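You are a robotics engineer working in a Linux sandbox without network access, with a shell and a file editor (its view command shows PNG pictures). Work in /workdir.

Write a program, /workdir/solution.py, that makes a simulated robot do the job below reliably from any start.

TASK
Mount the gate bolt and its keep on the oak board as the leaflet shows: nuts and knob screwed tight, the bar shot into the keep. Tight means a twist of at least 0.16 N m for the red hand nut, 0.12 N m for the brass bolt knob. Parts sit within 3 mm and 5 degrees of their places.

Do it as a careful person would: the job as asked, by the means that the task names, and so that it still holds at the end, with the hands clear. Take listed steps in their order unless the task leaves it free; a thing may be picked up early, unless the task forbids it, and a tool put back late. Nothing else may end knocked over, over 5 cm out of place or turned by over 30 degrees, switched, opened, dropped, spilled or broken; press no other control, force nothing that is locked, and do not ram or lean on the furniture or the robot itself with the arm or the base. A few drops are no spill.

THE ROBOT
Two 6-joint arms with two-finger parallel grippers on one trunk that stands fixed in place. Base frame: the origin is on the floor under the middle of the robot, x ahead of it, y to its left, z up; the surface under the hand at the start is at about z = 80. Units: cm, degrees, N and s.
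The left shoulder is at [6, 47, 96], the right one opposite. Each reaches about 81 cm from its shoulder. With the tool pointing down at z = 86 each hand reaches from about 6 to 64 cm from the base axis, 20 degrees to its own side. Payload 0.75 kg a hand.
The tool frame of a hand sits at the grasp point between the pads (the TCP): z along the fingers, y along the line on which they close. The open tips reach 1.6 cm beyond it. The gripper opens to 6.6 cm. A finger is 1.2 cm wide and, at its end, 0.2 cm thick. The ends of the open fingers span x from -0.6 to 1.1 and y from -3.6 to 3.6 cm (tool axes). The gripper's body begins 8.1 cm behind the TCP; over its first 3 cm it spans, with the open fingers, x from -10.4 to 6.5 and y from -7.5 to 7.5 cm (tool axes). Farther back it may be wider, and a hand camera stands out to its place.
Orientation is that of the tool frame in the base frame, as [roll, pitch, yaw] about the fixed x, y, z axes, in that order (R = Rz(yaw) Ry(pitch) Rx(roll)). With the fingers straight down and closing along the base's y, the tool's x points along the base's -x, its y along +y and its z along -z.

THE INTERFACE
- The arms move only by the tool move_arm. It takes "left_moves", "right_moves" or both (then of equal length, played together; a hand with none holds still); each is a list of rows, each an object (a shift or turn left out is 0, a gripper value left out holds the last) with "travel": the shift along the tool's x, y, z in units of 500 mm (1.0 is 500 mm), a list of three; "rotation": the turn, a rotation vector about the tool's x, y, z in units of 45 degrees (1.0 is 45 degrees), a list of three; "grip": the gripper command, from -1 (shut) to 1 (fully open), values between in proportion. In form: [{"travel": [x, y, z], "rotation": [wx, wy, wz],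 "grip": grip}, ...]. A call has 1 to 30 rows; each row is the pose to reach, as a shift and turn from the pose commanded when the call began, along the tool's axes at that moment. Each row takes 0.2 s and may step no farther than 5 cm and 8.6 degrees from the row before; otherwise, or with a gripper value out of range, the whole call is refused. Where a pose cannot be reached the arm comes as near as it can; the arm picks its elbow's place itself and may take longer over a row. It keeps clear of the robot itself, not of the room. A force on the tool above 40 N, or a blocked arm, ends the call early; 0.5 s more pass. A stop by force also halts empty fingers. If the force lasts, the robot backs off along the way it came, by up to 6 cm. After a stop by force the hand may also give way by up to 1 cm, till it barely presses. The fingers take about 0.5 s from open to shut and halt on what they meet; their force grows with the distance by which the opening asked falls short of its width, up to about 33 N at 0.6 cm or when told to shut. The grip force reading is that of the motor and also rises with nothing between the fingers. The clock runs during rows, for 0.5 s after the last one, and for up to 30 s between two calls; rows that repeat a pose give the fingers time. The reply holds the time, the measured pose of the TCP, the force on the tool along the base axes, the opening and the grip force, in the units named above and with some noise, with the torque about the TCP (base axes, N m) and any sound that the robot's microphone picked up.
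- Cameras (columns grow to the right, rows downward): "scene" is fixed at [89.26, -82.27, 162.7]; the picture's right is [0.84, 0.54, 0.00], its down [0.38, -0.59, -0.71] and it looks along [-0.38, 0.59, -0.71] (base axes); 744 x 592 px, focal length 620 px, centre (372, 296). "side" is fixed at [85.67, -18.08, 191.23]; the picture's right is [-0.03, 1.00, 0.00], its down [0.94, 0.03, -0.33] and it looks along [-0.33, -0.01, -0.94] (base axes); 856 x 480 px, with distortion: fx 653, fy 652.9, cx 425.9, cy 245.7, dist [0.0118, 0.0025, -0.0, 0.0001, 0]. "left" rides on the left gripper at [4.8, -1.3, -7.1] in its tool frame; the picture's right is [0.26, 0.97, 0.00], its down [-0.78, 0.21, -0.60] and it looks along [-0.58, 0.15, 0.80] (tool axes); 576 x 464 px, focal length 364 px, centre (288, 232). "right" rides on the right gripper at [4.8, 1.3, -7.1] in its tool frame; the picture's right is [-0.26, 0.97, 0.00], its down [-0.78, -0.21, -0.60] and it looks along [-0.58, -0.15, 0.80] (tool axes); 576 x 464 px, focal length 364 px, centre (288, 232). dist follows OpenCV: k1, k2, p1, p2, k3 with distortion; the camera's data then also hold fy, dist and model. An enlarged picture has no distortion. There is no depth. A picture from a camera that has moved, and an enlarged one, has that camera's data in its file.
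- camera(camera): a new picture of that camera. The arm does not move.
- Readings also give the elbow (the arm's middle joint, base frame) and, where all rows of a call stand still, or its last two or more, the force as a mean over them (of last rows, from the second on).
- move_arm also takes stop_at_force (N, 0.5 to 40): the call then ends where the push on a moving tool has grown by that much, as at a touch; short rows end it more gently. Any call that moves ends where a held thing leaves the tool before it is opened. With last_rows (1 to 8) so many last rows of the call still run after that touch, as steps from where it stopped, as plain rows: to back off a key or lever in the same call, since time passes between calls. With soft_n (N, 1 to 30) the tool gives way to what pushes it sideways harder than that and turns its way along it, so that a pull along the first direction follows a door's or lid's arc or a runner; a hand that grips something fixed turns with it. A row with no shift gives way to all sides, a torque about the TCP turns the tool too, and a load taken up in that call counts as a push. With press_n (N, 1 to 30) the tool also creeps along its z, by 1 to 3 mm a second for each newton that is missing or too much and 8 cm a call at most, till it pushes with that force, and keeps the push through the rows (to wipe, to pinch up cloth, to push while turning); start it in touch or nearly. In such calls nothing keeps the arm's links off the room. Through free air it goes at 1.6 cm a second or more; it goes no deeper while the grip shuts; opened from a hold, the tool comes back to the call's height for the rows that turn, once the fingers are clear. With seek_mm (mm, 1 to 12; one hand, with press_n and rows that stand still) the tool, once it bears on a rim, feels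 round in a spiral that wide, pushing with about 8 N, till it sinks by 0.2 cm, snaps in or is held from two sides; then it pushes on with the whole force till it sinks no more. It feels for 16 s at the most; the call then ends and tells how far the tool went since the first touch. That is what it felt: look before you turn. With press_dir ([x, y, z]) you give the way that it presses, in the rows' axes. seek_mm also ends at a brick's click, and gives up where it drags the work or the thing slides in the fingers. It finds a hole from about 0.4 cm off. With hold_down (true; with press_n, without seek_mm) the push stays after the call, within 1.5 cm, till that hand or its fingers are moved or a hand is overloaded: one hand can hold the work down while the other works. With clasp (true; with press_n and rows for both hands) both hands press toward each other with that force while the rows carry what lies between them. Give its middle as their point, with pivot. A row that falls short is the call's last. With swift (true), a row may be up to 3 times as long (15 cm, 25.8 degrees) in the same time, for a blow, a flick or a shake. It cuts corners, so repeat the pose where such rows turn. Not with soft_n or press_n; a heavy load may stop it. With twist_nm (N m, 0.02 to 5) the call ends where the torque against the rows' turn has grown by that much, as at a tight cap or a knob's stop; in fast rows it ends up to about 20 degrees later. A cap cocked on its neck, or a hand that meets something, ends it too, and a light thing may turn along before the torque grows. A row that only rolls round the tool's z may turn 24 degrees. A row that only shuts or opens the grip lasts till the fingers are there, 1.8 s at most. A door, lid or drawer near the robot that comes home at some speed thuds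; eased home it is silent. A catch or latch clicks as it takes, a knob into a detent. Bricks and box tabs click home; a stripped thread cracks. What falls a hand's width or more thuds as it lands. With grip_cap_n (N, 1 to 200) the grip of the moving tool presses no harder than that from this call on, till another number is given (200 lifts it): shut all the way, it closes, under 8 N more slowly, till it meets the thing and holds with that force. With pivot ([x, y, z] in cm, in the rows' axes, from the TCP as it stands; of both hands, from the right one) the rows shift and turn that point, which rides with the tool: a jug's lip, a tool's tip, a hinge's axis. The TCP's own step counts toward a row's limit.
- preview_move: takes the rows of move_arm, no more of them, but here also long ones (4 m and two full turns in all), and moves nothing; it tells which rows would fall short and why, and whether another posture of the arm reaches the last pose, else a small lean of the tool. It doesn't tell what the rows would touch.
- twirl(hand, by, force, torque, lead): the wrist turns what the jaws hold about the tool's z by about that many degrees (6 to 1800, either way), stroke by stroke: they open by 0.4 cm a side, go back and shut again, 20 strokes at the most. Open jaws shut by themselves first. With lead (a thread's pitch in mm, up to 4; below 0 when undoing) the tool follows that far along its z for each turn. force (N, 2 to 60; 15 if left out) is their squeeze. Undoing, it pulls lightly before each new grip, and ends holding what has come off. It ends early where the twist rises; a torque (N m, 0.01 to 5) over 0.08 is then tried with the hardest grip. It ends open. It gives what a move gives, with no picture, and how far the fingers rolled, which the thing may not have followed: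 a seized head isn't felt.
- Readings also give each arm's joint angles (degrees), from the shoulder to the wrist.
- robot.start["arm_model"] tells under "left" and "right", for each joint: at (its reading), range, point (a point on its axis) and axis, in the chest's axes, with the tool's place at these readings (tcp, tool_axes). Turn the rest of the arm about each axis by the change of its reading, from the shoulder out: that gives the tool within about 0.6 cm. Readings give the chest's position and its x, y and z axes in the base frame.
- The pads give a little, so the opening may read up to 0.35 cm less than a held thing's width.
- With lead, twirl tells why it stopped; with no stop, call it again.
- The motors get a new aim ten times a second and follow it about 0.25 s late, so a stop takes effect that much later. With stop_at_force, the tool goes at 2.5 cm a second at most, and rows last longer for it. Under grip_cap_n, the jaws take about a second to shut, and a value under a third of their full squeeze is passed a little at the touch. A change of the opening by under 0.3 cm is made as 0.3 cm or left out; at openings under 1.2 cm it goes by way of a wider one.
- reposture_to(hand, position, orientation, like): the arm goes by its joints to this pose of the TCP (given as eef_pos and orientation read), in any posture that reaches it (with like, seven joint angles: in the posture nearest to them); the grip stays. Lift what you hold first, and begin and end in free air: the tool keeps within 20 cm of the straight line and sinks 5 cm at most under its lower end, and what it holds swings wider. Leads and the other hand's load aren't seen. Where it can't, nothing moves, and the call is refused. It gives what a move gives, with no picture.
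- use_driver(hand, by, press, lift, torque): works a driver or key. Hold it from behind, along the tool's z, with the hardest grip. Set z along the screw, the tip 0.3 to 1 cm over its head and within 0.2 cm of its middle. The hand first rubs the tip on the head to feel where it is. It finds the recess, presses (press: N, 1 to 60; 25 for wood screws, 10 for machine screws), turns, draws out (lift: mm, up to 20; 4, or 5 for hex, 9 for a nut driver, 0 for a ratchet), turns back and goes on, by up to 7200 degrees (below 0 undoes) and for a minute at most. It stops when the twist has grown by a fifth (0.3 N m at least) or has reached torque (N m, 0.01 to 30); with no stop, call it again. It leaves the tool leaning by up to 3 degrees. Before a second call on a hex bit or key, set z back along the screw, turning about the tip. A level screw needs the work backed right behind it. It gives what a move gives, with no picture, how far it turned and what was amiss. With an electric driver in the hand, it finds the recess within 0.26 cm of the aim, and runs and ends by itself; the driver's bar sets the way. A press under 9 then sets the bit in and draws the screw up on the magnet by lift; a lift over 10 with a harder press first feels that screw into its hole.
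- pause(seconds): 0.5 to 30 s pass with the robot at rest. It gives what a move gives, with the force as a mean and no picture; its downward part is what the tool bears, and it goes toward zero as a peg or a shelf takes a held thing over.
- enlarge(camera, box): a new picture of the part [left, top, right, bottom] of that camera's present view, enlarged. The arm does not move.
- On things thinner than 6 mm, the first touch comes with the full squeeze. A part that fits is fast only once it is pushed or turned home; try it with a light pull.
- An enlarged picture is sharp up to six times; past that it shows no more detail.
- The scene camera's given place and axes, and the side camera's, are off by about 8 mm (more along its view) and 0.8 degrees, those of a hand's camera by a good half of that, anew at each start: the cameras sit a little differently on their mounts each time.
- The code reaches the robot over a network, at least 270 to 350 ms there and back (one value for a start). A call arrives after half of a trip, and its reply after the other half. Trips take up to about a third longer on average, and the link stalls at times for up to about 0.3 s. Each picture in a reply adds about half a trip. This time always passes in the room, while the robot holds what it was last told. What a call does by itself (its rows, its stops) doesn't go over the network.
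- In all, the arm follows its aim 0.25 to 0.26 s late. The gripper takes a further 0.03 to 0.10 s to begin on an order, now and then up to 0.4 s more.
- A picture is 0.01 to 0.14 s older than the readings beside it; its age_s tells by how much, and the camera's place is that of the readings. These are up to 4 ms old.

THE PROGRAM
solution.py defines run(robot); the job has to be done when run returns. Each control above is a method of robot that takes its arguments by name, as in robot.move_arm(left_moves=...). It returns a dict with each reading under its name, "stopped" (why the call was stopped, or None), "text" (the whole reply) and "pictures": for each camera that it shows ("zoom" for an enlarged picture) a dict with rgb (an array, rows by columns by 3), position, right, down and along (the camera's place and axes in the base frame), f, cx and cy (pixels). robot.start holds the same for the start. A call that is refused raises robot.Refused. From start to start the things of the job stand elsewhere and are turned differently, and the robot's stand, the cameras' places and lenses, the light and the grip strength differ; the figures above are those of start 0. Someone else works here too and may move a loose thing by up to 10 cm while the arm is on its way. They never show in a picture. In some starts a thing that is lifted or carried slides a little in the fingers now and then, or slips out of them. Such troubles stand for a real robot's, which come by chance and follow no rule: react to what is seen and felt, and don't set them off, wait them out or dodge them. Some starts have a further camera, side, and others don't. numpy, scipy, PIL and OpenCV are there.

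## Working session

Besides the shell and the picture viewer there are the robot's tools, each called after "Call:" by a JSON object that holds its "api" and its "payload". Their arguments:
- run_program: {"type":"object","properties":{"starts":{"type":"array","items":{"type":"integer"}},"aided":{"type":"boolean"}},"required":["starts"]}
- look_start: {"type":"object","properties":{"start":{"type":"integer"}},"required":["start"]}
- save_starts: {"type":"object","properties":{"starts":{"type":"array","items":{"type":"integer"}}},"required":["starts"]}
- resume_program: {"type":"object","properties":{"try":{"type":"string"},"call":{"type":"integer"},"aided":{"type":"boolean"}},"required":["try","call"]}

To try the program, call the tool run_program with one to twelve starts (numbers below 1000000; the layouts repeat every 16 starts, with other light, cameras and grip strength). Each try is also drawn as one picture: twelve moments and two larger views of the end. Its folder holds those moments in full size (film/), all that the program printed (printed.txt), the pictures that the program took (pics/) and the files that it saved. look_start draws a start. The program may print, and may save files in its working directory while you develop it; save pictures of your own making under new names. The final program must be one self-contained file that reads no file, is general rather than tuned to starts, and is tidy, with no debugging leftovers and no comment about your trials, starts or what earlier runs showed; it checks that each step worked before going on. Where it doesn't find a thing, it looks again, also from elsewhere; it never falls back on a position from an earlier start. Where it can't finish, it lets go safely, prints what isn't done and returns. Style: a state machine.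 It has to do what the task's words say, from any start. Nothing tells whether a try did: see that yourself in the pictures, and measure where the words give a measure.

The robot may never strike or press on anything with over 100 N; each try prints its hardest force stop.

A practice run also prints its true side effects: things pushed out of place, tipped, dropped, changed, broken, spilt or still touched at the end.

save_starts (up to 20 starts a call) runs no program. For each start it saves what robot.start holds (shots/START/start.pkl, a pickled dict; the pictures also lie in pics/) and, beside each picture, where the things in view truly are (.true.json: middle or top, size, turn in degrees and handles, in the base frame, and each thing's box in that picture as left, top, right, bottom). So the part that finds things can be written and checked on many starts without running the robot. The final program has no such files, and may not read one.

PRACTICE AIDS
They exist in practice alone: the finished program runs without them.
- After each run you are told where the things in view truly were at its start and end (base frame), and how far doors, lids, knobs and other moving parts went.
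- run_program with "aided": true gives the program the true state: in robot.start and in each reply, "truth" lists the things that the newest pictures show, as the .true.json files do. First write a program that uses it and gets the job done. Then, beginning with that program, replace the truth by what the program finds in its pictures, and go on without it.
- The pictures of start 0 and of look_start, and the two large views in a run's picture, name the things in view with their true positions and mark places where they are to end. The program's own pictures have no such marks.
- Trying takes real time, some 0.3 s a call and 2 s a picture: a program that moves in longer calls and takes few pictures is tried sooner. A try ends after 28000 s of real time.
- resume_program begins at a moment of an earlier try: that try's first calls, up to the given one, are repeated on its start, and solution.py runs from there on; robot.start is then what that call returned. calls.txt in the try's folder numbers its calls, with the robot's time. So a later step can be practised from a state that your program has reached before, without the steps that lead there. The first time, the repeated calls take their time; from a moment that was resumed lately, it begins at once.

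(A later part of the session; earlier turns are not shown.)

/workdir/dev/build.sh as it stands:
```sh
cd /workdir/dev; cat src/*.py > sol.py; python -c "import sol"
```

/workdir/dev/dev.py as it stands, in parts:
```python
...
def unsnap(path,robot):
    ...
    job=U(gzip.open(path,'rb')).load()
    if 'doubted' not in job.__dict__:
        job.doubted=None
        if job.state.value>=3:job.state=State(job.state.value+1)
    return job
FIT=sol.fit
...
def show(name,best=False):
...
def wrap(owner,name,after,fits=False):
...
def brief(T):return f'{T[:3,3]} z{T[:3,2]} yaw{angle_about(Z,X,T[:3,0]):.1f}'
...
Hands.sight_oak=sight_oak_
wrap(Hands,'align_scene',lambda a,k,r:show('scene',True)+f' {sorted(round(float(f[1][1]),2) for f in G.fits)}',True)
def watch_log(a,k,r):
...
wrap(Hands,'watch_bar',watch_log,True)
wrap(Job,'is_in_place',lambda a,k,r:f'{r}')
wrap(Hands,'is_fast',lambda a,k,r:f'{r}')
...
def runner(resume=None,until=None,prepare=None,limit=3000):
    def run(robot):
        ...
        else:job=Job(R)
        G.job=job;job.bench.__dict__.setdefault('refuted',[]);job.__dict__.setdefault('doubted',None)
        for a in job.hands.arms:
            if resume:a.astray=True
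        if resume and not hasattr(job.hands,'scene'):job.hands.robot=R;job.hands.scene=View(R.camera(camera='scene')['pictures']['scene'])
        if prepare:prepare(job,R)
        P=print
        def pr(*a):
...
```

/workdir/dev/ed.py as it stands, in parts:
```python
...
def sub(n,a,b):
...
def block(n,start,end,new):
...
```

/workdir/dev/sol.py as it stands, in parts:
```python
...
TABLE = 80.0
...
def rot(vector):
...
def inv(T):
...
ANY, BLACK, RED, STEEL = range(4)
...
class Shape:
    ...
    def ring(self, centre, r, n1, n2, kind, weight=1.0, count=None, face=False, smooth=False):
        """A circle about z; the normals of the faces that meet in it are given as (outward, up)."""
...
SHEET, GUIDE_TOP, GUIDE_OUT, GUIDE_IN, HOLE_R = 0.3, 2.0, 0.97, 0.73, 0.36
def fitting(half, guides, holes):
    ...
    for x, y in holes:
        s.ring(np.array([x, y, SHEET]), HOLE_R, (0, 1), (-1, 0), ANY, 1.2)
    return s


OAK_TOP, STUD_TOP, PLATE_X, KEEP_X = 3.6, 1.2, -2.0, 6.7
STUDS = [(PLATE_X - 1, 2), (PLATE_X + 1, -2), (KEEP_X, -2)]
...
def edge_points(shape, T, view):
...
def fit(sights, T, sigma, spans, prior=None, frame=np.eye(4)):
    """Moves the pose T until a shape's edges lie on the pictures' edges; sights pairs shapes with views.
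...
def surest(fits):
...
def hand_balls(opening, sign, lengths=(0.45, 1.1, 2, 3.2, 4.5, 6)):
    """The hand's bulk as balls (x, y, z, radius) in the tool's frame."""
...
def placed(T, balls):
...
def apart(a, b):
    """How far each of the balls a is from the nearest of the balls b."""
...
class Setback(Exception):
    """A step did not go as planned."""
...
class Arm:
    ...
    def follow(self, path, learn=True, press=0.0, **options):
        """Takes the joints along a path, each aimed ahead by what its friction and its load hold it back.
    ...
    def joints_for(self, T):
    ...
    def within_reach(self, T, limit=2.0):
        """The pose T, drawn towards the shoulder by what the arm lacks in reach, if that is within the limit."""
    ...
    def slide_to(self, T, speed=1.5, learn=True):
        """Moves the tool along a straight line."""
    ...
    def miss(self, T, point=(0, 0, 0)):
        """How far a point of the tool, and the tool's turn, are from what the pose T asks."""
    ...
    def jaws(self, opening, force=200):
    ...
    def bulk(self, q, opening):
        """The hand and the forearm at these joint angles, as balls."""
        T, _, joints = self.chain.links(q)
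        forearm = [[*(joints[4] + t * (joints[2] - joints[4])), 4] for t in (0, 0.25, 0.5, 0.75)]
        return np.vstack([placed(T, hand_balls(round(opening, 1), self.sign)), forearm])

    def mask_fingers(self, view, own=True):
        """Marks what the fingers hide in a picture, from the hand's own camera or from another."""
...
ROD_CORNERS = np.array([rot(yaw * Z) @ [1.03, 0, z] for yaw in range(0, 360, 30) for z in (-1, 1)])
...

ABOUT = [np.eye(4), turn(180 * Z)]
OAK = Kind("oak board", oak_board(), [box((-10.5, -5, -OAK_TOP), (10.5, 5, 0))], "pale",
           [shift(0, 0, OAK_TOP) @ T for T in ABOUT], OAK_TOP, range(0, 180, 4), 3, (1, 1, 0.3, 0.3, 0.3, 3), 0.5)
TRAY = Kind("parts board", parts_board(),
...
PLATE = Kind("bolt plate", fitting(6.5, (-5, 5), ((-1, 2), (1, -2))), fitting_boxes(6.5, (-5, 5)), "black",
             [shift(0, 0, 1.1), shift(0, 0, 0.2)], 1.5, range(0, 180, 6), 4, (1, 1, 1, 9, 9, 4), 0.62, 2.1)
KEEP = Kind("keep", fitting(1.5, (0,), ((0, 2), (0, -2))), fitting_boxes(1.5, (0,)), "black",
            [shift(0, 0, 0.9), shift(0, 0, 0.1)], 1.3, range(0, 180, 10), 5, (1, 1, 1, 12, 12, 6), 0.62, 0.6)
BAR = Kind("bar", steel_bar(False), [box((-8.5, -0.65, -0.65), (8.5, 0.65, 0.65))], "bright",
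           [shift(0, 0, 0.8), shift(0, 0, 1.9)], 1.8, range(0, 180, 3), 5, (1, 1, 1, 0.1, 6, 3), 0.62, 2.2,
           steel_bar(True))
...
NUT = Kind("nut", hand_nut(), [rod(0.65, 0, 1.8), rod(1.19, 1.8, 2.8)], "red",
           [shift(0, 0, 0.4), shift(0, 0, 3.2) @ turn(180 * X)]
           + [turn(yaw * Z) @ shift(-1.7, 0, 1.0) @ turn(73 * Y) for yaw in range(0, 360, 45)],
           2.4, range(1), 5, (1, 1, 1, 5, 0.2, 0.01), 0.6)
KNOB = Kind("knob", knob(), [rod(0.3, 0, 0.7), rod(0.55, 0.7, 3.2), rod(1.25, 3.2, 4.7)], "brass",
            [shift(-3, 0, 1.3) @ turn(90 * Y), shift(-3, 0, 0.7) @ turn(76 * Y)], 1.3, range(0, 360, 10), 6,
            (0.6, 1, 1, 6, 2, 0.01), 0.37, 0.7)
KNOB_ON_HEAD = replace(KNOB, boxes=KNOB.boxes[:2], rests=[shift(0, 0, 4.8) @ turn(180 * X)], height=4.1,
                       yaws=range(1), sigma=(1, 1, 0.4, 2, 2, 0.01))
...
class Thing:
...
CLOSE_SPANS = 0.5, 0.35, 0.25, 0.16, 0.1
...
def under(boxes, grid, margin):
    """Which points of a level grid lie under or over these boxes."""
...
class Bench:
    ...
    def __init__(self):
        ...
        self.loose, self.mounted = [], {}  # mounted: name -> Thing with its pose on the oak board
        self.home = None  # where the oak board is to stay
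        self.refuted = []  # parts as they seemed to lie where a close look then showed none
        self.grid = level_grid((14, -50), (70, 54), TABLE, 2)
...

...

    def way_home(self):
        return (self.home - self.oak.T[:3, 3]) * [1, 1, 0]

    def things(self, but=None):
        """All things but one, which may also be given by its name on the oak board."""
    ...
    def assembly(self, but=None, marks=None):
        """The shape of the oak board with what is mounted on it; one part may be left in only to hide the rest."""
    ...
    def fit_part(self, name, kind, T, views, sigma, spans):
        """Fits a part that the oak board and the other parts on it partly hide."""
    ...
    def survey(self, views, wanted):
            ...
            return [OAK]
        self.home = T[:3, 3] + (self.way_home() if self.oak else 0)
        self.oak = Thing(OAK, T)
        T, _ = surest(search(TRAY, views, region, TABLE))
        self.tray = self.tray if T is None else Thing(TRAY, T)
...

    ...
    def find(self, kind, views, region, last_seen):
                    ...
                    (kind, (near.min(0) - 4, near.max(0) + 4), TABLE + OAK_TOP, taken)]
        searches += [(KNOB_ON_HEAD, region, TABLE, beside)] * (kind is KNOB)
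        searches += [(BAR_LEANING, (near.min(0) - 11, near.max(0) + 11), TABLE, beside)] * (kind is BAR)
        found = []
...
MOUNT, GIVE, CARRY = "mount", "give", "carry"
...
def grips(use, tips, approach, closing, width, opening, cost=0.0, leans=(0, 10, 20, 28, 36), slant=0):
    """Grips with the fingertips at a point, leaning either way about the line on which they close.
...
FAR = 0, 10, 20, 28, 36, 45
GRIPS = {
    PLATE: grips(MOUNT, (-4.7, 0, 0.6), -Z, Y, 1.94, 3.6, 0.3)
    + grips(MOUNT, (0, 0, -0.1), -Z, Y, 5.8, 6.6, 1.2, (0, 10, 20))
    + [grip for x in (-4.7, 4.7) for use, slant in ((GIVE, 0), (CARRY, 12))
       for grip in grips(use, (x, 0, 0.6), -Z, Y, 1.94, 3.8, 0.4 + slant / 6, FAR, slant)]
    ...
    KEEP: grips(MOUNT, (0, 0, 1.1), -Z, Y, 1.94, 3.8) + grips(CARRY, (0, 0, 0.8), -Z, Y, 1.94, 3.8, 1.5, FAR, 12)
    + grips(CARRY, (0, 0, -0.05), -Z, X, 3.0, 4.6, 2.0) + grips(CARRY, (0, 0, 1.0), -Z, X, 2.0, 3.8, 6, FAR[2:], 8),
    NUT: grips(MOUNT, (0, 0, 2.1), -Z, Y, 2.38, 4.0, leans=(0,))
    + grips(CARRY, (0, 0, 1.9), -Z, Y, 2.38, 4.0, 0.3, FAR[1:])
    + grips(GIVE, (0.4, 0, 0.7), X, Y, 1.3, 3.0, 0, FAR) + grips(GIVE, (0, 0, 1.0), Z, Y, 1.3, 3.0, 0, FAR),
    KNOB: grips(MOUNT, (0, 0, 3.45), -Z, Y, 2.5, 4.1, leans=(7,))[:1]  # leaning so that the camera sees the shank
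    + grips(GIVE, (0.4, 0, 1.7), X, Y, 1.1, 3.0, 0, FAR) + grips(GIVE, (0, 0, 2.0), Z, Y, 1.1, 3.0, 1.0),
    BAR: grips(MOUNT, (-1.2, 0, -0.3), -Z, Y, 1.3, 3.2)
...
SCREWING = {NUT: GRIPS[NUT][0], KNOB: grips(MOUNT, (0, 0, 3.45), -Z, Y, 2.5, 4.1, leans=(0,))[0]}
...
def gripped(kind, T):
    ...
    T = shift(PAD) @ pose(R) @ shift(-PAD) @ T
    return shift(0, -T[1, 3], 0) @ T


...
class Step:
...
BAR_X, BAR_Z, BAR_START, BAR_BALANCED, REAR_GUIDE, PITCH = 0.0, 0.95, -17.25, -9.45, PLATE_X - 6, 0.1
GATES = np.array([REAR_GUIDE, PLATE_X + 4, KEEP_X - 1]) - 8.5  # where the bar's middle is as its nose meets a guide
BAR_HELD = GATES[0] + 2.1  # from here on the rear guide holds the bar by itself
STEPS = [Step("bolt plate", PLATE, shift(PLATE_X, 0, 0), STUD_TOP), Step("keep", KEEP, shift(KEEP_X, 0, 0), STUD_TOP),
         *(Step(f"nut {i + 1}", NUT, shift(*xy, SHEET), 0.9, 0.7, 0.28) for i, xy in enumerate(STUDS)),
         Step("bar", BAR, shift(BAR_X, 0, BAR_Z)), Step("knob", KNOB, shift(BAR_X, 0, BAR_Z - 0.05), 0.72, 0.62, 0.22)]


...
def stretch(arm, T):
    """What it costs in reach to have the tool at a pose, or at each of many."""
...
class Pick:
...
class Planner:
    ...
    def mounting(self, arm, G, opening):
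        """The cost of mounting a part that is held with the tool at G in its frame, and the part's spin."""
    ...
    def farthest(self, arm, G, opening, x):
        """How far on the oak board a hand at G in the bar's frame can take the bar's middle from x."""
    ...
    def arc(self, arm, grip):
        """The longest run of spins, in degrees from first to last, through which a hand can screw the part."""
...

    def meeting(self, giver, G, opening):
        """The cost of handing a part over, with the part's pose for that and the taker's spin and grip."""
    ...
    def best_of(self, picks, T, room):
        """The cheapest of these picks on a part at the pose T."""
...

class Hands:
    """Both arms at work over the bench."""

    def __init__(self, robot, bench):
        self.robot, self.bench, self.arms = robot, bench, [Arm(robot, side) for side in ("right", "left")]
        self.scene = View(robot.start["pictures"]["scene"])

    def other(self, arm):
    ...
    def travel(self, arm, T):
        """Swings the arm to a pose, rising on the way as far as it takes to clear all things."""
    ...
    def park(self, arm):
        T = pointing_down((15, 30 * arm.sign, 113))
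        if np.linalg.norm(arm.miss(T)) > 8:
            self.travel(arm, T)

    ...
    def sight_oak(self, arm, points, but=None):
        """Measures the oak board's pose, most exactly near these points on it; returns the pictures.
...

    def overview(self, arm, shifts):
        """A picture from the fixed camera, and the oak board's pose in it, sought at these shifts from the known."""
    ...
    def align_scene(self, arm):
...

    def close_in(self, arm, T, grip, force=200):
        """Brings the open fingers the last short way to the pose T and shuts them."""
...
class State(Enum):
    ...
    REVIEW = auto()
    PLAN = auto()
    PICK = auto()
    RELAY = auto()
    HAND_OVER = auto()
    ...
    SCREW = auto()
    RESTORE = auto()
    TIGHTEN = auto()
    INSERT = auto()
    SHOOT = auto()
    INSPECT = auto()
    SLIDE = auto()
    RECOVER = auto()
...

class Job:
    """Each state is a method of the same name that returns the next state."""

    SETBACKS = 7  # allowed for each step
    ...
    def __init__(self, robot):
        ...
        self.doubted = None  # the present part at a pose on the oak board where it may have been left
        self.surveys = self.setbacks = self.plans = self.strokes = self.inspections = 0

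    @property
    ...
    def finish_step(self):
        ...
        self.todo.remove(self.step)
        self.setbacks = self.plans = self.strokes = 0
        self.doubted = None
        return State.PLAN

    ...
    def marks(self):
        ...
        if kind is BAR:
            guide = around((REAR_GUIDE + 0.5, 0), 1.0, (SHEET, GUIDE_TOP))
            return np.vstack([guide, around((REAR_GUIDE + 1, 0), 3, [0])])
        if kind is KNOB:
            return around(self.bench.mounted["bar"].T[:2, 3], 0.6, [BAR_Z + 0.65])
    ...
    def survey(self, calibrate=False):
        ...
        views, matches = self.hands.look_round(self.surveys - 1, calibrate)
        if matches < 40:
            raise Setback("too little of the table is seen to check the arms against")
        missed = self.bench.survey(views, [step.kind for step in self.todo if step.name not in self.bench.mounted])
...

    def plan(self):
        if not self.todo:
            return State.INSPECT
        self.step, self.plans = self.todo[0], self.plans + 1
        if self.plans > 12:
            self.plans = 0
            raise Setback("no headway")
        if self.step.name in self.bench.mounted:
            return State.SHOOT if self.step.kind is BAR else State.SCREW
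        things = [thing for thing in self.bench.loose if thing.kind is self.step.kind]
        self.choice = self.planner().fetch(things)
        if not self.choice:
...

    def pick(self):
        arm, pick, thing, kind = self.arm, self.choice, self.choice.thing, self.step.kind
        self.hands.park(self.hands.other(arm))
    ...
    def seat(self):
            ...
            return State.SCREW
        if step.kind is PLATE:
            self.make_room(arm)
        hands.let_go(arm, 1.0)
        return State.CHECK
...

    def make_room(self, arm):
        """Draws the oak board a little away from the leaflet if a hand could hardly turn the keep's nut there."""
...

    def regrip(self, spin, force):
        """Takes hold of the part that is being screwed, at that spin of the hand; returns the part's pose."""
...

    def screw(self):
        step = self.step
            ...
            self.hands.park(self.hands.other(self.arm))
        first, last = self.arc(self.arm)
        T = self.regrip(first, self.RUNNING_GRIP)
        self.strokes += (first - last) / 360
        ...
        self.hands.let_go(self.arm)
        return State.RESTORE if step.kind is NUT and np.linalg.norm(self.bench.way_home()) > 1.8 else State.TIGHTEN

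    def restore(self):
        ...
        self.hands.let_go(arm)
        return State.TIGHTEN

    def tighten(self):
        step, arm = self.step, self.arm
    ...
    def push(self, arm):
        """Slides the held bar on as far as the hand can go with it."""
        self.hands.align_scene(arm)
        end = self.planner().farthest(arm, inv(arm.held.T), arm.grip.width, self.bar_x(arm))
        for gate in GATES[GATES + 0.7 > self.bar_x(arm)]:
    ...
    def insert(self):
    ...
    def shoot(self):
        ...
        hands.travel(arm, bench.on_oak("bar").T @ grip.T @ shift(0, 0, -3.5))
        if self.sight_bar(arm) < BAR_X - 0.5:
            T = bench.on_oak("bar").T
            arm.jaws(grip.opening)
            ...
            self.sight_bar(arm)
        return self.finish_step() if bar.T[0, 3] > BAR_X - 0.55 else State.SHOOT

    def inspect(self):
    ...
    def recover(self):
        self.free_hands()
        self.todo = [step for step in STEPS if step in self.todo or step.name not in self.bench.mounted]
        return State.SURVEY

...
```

```bash
cd /workdir; python dev/ed.py <<'E'
# --- shapes and search
sub(20,'''        s.ring(np.array([x, y, SHEET]), HOLE_R, (0, 1), (-1, 0), ANY, 1.2)
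''','''        s.ring(np.array([x, y, SHEET]), HOLE_R, (0, 1), (-1, 0), ANY, 1.2)
        s.ring(np.array([x, y, 0]), HOLE_R, (0, -1), (-1, 0), ANY, 1.2)
''')
sub(50,'''ABOUT = [np.eye(4), turn(180 * Z)]
''','''ABOUT = [np.eye(4), turn(180 * Z)]
ON_GUIDES = shift(0, 0, GUIDE_TOP + 0.3) @ turn(180 * X)
''')
sub(50,'''             [shift(0, 0, 1.1), shift(0, 0, 0.2)], 1.5, range(0, 180, 6), 4, (1, 1, 1, 9, 9, 4), 0.62, 2.1)''',
'''             [shift(0, 0, 1.1), shift(0, 0, 0.2), ON_GUIDES], 1.5, range(0, 180, 6), 4, (1, 1, 1, 9, 9, 4), 0.62, 2.1)''')
sub(50,'''            [shift(0, 0, 0.9), shift(0, 0, 0.1)], 1.3, range(0, 180, 10), 5, (1, 1, 1, 12, 12, 6), 0.62, 0.6)
''','''            [shift(0, 0, 0.9), shift(0, 0, 0.1), ON_GUIDES], 1.3, range(0, 180, 10), 5, (1, 1, 1, 12, 12, 6), 0.62, 0.6)
KEEP_ON_EDGE = replace(KEEP, rests=[shift(-0.6, 0, z) @ turn(106 * Y) for z in (1.55, 2.45)], height=2.0,
                       yaws=range(0, 360, 10), sigma=(1, 1, 1, 6, 5, 5))
''')
sub(50,'''        self.home = None  # where the oak board is to stay
''','''        self.home = None  # the oak board's first pose
''')
sub(50,'''    def way_home(self):
        return (self.home - self.oak.T[:3, 3]) * [1, 1, 0]

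''','''    def misplacement(self):
        """How badly the oak board stands: away from its first pose, and close up to other things."""
        away = difference(self.oak.T, self.home)
        others = [part for thing in (self.tray, self.leaflet, *self.loose) if thing for part in thing.boxes]
        close = under(self.oak.boxes, self.grid, 0.5) & under(others, self.grid, 0)
        return np.linalg.norm(away[:2]) + abs(away[5]) / 7 + min(2.0, 0.1 * close.sum())

''')
sub(50,'''        self.home = T[:3, 3] + (self.way_home() if self.oak else 0)
        self.oak = Thing(OAK, T)
''','''        self.oak, self.home = Thing(OAK, T), T if self.home is None else self.home
''')
sub(50,'''        searches += [(KNOB_ON_HEAD, region, TABLE, beside)] * (kind is KNOB)
''','''        searches += [(KEEP_ON_EDGE, *where) for _, *where in searches if kind is KEEP]
        searches += [(KNOB_ON_HEAD, region, TABLE, beside)] * (kind is KNOB)
''')
# --- arm
sub(30,'''        """The hand and the forearm at these joint angles, as balls."""
        T, _, joints = self.chain.links(q)
        forearm = [[*(joints[4] + t * (joints[2] - joints[4])), 4] for t in (0, 0.25, 0.5, 0.75)]
        return np.vstack([placed(T, hand_balls(round(opening, 1), self.sign)), forearm])
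''','''        """The hand and the arm at these joint angles, as balls."""
        T, _, joints = self.chain.links(q)
        links = [[*(joints[a] + t * (joints[b] - joints[a])), 4] for a, b in ((4, 2), (2, 1))
                 for t in (0, 0.25, 0.5, 0.75)]
        return np.vstack([placed(T, hand_balls(round(opening, 1), self.sign)), links])
''')
# --- grips and planning
sub(60,'''GRIPS = {
    PLATE: grips(MOUNT, (-4.7, 0, 0.6), -Z, Y, 1.94, 3.6, 0.3)
    + grips(MOUNT, (0, 0, -0.1), -Z, Y, 5.8, 6.6, 1.2, (0, 10, 20))
''','''REAR_GRIPS = grips(MOUNT, (-4.7, 0, 0.6), -Z, Y, 1.94, 3.6, 0.3)
GRIPS = {
    PLATE: REAR_GRIPS + grips(MOUNT, (0, 0, -0.1), -Z, Y, 5.8, 6.6, 1.2, (0, 10, 20))
    + [grip for x in (-1.5, 1.5) for grip in grips(GIVE, (x, 0, 0.7), Z, Y, 5.8, 6.6, 0, FAR)]
''')
sub(60,'''    + grips(CARRY, (0, 0, -0.05), -Z, X, 3.0, 4.6, 2.0) + grips(CARRY, (0, 0, 1.0), -Z, X, 2.0, 3.8, 6, FAR[2:], 8),
''','''    + grips(CARRY, (0, 0, -0.05), -Z, X, 3.0, 4.6, 2.0) + grips(CARRY, (0, 0, 1.0), -Z, X, 2.0, 3.8, 6, FAR[2:], 8)
    + grips(MOUNT, (0, 0, -0.2), -Z, Y, 5.8, 6.6, 12, (0, 10, 20))
    + grips(GIVE, (0, 0, 0.8), Z, X, 3.0, 4.8, 0, FAR) + grips(GIVE, (0, 0, 0.8), Z, Y, 5.8, 6.6, 2, FAR)
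    + [grip for closing in (Z, -Z) for grip in grips(GIVE, (0.4, 0, 1.0), X, closing, 2.0, 3.8, 0, FAR)]
    + [grip for side in (-1, 1) for grip in grips(GIVE, (0.4, 0, 1.3), rot(15 * Y)[:, 0], side * Y, 1.94, 3.6, 1, (0, 10))],
''')
sub(60,'''    return shift(0, -T[1, 3], 0) @ T
''','''    return shift(0, -Thing(kind, T).middle[1], 0) @ T
''')
sub(60,'''    def meeting(self, giver, G, opening):''','''    def screwing(self):
        """What it costs if a hand can hardly reach the part's thread, or has little room to turn there."""
        grip = SCREWING.get(self.kind)
        return min(8 * ramp(self.mounting(arm, grip.T, grip.opening)[0], 4, 9)
                   + 8 * ramp(np.subtract(*self.arc(arm, grip)), 200, 30) for arm in self.arms) if grip else 0.0

    def hauling(self, goal):
        """The best hold on the mounted plate for drawing the oak board to a pose, or None."""
        picks = [Pick(arm, None, np.eye(4), grip, grip.cost + stretch(arm, goal @ self.step.place @ grip.T), goal)
                 for arm in self.arms for grip in REAR_GRIPS]
        return self.best_of(picks, self.bench.oak.T @ self.step.place, self.room)[1]

    def meeting(self, giver, G, opening):''')
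# --- hands
sub(70,'''

class Hands:''','''PARKS = (15, 30, 113), (24, 45, 120)


class Hands:''')
sub(70,'''        self.scene = View(robot.start["pictures"]["scene"])
''','''        self.fixed = {name: View(robot.start["pictures"][name]) for name in ("scene", "side")
                      if name in robot.start["pictures"]}
        self.watcher, self.misses = None, []  # the fixed camera that follows the bar, and those that have lost it
''')
sub(70,'''        T = pointing_down((15, 30 * arm.sign, 113))
        if np.linalg.norm(arm.miss(T)) > 8:
''','''        """Takes the hand out of the way, to where it hides least of the oak board from the scene camera."""
        def hidden(T):
            board = apply(self.bench.oak.T, list(itertools.product(range(-16, 11, 2), (-5, 0, 5), [0])))
            balls, eye = arm.bulk(arm.joints_for(T), arm.WIDEST), self.fixed["scene"].T[:3, 3]
            return sum(apart(np.linspace([*p, 0.5], [*eye, 0.5], 60), balls).min() < 0 for p in board)

        poses = [pointing_down((x, y * arm.sign, z)) for x, y, z in PARKS]
        T = min(poses, key=hidden) if self.bench.oak else poses[0]
        if np.linalg.norm(arm.miss(T)) > 8:
''')
block(70,'    def overview(self, arm, shifts):','    def close_in(','''    def overview(self, arm, camera, shifts):
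        """A picture from a fixed camera, and the oak board's pose in it, sought at these shifts from the known."""
        oak, fixed = self.bench.oak, self.fixed[camera]
        half = fixed.size / 8
        middle = np.clip(fixed.project(apply(oak.T, -5 * X)), half, fixed.size - half)
        box = [int(round(v)) for v in np.r_[middle - half, middle + half]]
        view = View(self.robot.enlarge(camera=camera, box=box)["pictures"]["zoom"])
        view.T = fixed.T
        arm.mask_fingers(view, own=False)
        for *middle, radius in np.vstack([either.bulk(either.q, either.width) for either in self.arms]):
            view.cover(middle + radius * ROD_CORNERS[:, :2] @ view.T[:3, :2].T)
        shape, sigma = self.bench.assembly("bar"), (1, 1, 0.01, 0.01, 0.01, 2)
        T, share = surest(fit([(shape, view)], oak.T @ shift(*xy, 0), sigma, (1.2, 0.8) + CLOSE_SPANS[:4])
                          for xy in shifts)
        if share < 0.35 or edge_points(shape, T, view)[4].sum() < 80:
            self.misses.append(camera)
            raise Setback(f"the {camera} camera does not show the oak board")
        return view, flat(T, oak.T)

    def choose_watcher(self, arm):
        """Finds a fixed camera that shows the oak board, and sets its pose so that it sees the board where the arm
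        knows it to be. Without one the bar goes in by the arm's readings, and is looked at afterwards."""
        self.watcher = None
        for camera in sorted(self.fixed, key=self.misses.count):
            if not self.watcher and self.misses.count(camera) < 3:
                with contextlib.suppress(Setback):
                    _, T = self.overview(arm, camera, itertools.product((0, -1.7, 1.7), repeat=2))
                    self.fixed[camera].T, self.watcher = self.bench.oak.T @ inv(T) @ self.fixed[camera].T, camera

    def watch_bar(self, arm):
        """Sets the oak board's pose by the bar in the hand, as the fixed camera shows the two.
        The bar's ends are mostly hidden, so along its length the arm's readings count."""
        if not self.watcher:
            return
        oak, sigma = self.bench.oak, (0.01, 0.3, 0.01, 0.01, 0.01, 0.5)
        view, seen = self.overview(arm, self.watcher, ((0, 0), (1.2, 0)))
        oak.T = seen
        T, share = surest(self.bench.fit_part("bar", BAR, arm.load @ shift(aside * Y), [view], sigma, CLOSE_SPANS[1:])
                          for aside in (0, -0.4, 0.4))
        if share > 0.45:
            D = inv(arm.load) @ flat(T, arm.load)
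            oak.T = flat(arm.load @ inv(pose(D[:3, :3], D[1, 3] * Y)) @ inv(arm.load) @ seen, seen)
        if (inv(oak.T) @ arm.load)[0, 3] > GATES[0] + 0.9:  # the guide holds the two in line
            oak.T = oak.T @ shift(0, -apply(inv(arm.load) @ oak.T, [REAR_GUIDE + 1, 0, BAR_Z])[1], 0)
        self.fixed[self.watcher].T = oak.T @ inv(seen) @ view.T

''')
# --- job
sub(80,'''    PLAN = auto()
''','''    PLAN = auto()
    HAUL = auto()
''')
sub(80,'''    RESTORE = auto()
''','')
sub(80,'''    SHOOT = auto()
''','''    SHOOT = auto()
    LOOSEN = auto()
''')
sub(80,'''

class Job:''','''

GUIDE_MARKS = np.vstack([around((REAR_GUIDE + 0.5, 0), 1.0, (SHEET, GUIDE_TOP)), around((REAR_GUIDE + 1, 0), 3, [0])])


class Job:''')
sub(80,'''        self.surveys = self.setbacks = self.plans = self.strokes = self.inspections = 0
''','''        self.surveys = self.setbacks = self.plans = self.strokes = self.hauls = self.jams = self.inspections = 0
''')
sub(80,'''        self.setbacks = self.plans = self.strokes = 0
        self.doubted = None
''','''        self.setbacks = self.plans = self.strokes = self.hauls = self.jams = 0
        self.doubted = None
''')
sub(80,'''            guide = around((REAR_GUIDE + 0.5, 0), 1.0, (SHEET, GUIDE_TOP))
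            return np.vstack([guide, around((REAR_GUIDE + 1, 0), 3, [0])])
''','''            return GUIDE_MARKS
''')
sub(80,'''        if matches < 40:
''','''        if matches < 40 and not self.bench.oak:
''')
block(80,'    def plan(self):','        if self.step.name in self.bench.mounted:\n            return State.SHOOT','''    def plan(self):
        self.step, self.plans = (self.todo or STEPS[-1:])[0], self.plans + 1
        if self.plans > 14:
            self.plans = 0
            raise Setback("no headway")
        self.choice = self.hauls < 2 and PLATE.name in self.bench.mounted and self.better_berth()
        if self.choice:
            return State.HAUL
        if not self.todo:
            return State.INSPECT
''')
sub(80,'''    def pick(self):
''','''    def better_berth(self):
        """How to haul the oak board to a much better place, or None. Screwing makes it creep from its first place,
        and even there it may stand too far off, or too near the leaflet, for a hand to screw."""
        bench, was = self.bench, self.bench.oak.T

        def cost(T):
            bench.oak.T = T
            try:
                return bench.misplacement() + (self.planner().screwing() if self.todo else 0)
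            finally:
                bench.oak.T = was

        limit = cost(was) - (2.4 if self.todo else 3.4)
        ways = [0 * X] + [way * rot(yaw * Z)[0] for way in (1.5, 2.5) for yaw in range(0, 360, 45)]
        berths = [shift(way) @ flat(bench.home, was) for way in ways if np.linalg.norm(way) < limit]
        picks = (self.planner(STEPS[0]).hauling(T) for T in sorted(berths, key=cost) if cost(T) < limit)
        return next(filter(None, picks), None)

    def haul(self):
        """Draws the oak board to the chosen place by the plate's rear guide."""
        oak, hands, pick = self.bench.oak, self.hands, self.choice
        arm, hold = pick.arm, STEPS[0].place @ pick.T
        self.hauls += 1
        hands.park(hands.other(arm))
        arm.jaws(arm.WIDEST)
        hands.travel(arm, oak.T @ hold @ shift(0, 0, -4))
        hands.sight_oak(arm, GUIDE_MARKS)
        arm.jaws(pick.grip.opening)
        hands.close_in(arm, oak.T @ hold, pick.grip)
        hold, way = inv(oak.T) @ arm.T, (pick.spot - oak.T)[:3, 3] * [1, 1, 0]
        arm.slide_to(arm.within_reach(flat(pick.spot, oak.T) @ hold), 0.3, learn=False)
        arm.slide_to(shift(-0.15 * unit(way)) @ arm.T, 0.3, learn=False)  # so that the arm does not spring on
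        oak.T = flat(arm.T @ inv(hold), oak.T)
        hands.let_go(arm)
        arm.jaws(arm.WIDEST)
        hands.sight_oak(arm, GUIDE_MARKS)
        return State.PLAN

    def pick(self):
''')
sub(80,'''        if step.kind is PLATE:
            self.make_room(arm)
''','')
block(80,'    def make_room(self, arm):','    def regrip(','')
block(80,'    def screw(self):','        first, last = self.arc(self.arm)\n        T = self.regrip(first, self.RUNNING_GRIP)','''    def choose_screwing_arm(self):
        """Goes on with the hand that still holds the part, or else with the one that can turn it farthest."""
        if self.arm.opening:
            arcs = [(self.planner().arc(arm, SCREWING[self.step.kind]), arm) for arm in self.hands.arms]
            self.arm = max(arcs, key=lambda found: found[0][0] - found[0][1] + 60 * (found[1] is self.arm))[1]
            self.hands.park(self.hands.other(self.arm))

    def screw(self):
        step = self.step
        self.choose_screwing_arm()
''')
block(80,'        return State.RESTORE if','    def tighten(self):','''        return State.TIGHTEN

''')
sub(80,'''        self.hands.align_scene(arm)
''','''        self.hands.choose_watcher(arm)
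''')
sub(80,'''        if self.sight_bar(arm) < BAR_X - 0.5:
''','''        x = self.sight_bar(arm)
        if x < BAR_X - 0.5:
''')
sub(80,'''        return self.finish_step() if bar.T[0, 3] > BAR_X - 0.55 else State.SHOOT
''','''        if bar.T[0, 3] > BAR_X - 0.55:
            return self.finish_step()
        jammed = GATES[2] - 0.4 < bar.T[0, 3] < x + 0.25
        self.jams += int(jammed)
        return State.GIVE_UP if self.jams > 10 else State.LOOSEN if jammed and self.jams > 1 else State.SHOOT

    def loosen(self):
        """Slackens the next nut, the keep's first, so that the bar can draw the keep and the plate into line.
        It is tightened again once the bar is home."""
        self.step, self.strokes = NUT_STEPS[(1 - self.jams) % 3], 0
        if self.step not in self.todo:
            self.todo.insert(1, self.step)
        self.choose_screwing_arm()
        arm, (first, last) = self.arm, self.arc(self.arm)
        T = self.regrip(last + 5, 200)
        for turned in np.arange(5, min(60, first - last), 5):
            arm.follow([arm.joints_for(T @ shift(0, 0, -0.1) @ turn(turned * Z) @ SCREWING[NUT].T)], False, 4.0)
            if arm.twist < (-0.5 if turned < 35 else -0.17):
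                raise Setback("the nut does not come loose")
        self.hands.let_go(arm)
        return State.PLAN
''')
sub(80,'''        self.todo = [step for step in STEPS if step in self.todo or step.name not in self.bench.mounted]
''','''        self.todo[:0] = [step for step in STEPS if step not in self.todo and step.name not in self.bench.mounted]
''')
sub(60,'''STEPS = [Step("bolt plate", PLATE, shift(PLATE_X, 0, 0), STUD_TOP), Step("keep", KEEP, shift(KEEP_X, 0, 0), STUD_TOP),
         *(Step(f"nut {i + 1}", NUT, shift(*xy, SHEET), 0.9, 0.7, 0.28) for i, xy in enumerate(STUDS)),
         Step("bar", BAR, shift(BAR_X, 0, BAR_Z)), Step("knob", KNOB, shift(BAR_X, 0, BAR_Z - 0.05), 0.72, 0.62, 0.22)]
''','''NUT_STEPS = [Step(f"nut {i + 1}", NUT, shift(*xy, SHEET), 0.9, 0.7, 0.28) for i, xy in enumerate(STUDS)]
STEPS = [Step("bolt plate", PLATE, shift(PLATE_X, 0, 0), STUD_TOP), Step("keep", KEEP, shift(KEEP_X, 0, 0), STUD_TOP),
         *NUT_STEPS, Step("bar", BAR, shift(BAR_X, 0, BAR_Z)),
         Step("knob", KNOB, shift(BAR_X, 0, BAR_Z - 0.05), 0.72, 0.62, 0.22)]
''')
sub('/workdir/dev/dev.py',"wrap(Hands,'align_scene',lambda a,k,r:show('scene',True)+f' {sorted","wrap(Hands,'choose_watcher',lambda a,k,r:show('scene',True)+f' {a[0].watcher} {sorted")
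sub('/workdir/dev/dev.py','''    if 'doubted' not in job.__dict__:
        job.doubted=None
        if job.state.value>=3:job.state=State(job.state.value+1)
''','''    job.__dict__.setdefault('doubted',None)
    if 'hauls' not in job.__dict__:
        job.hauls=job.jams=0;h=job.hands;h.fixed={'scene':h.__dict__.get('scene')};h.watcher=None;h.misses=[]
        if job.bench.oak:job.bench.home=pose(job.bench.oak.T[:3,:3],job.bench.home)
        job.state=State.PLAN
''')
sub('/workdir/dev/dev.py',"        if resume and not hasattr(job.hands,'scene'):job.hands.robot=R;job.hands.scene=View(R.camera(camera='scene')['pictures']['scene'])\n","")
sub('/workdir/dev/dev.py',"wrap(Job,'is_in_place'","wrap(Job,'better_berth',lambda a,k,r:r and f'{r.arm.side} cost {r.cost:.1f} from {brief(a[0].bench.oak.T)} to {brief(r.spot)}')\nwrap(Job,'is_in_place'")
E
python dev/lint.py 2>&1 | tail; cat dev/lint.py | head -30
```

```text
edited
long 1317
import ast, builtins, sys, re
src = open(sys.argv[1] if len(sys.argv) > 1 else '/workdir/dev/sol.py').read()
tree = ast.parse(src)
defined = set(dir(builtins))
top = set()
for n in ast.walk(tree):
    if isinstance(n, (ast.FunctionDef, ast.ClassDef)): defined.add(n.name)
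    elif isinstance(n, ast.Name) and isinstance(n.ctx, ast.Store): defined.add(n.id)
    elif isinstance(n, ast.arg): defined.add(n.arg)
    elif isinstance(n, ast.alias): defined.add((n.asname or n.name).split('.')[0])
    elif isinstance(n, ast.ExceptHandler) and n.name: defined.add(n.name)
for n in ast.walk(tree):
    if isinstance(n, ast.Name) and isinstance(n.ctx, ast.Load) and n.id not in defined: print('undefined', n.id, n.lineno)
words = re.findall(r'[A-Za-z_]\w*', src)
from collections import Counter
c = Counter(words)
for n in ast.walk(tree):
    if isinstance(n, (ast.FunctionDef, ast.ClassDef)) and c[n.name] < 2 and not n.name.startswith('__') and c[n.name.upper()] < 2: print('unused def', n.name)
    if isinstance(n, ast.Name) and isinstance(n.ctx, ast.Store) and c[n.id] < 2: print('unused name', n.id, n.lineno)
    if isinstance(n, ast.alias) and c[(n.asname or n.name).split('.')[0]] < 2: print('unused import', n.name)
for i, l in enumerate(src.split('\n'), 1):
    if len(l) > 120: print('long', i)
```

```bash
cd /workdir; ls; ls dev; wc -l dev/src/*.py; python dev/lint.py; ls runs | tail -5
```

```text
dev
pics
runs
shots
solution.py
start0
__pycache__
arm0.py
bardata.py
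bartest.py
bartest2.py
base0.py
bench
build.sh
data.py
dev.py
dump.py
ed.py
expl.py
fetchtest.py
firsttest.py
geo.py
heldtest.py
holetest.py
homes.py
keeprel.py
kin.py
knobfind.py
knobfit.py
lay.py
lead.py
leads.py
lint.py
mont.py
ov.py
ovs.py
pecks.py
pic.py
pics.py
placetest.py
raw.py
rec.py
seats.py
sfm.py
sfm2.py
shape.py
shapefit.py
sol.py
solution_044.py
src
src_042
src_044
st.sh
t.sh
tr.sh
tt.sh
viz.py
   152 dev/src/10_geo.py
   353 dev/src/20_shape.py
   287 dev/src/30_arm.py
    90 dev/src/40_calib.py
   396 dev/src/50_find.py
   382 dev/src/60_plan.py
   333 dev/src/70_hands.py
   630 dev/src/80_job.py
  2623 total
long 1317
044_start90
044_start93
044_start94
045_start108
045_start83
```

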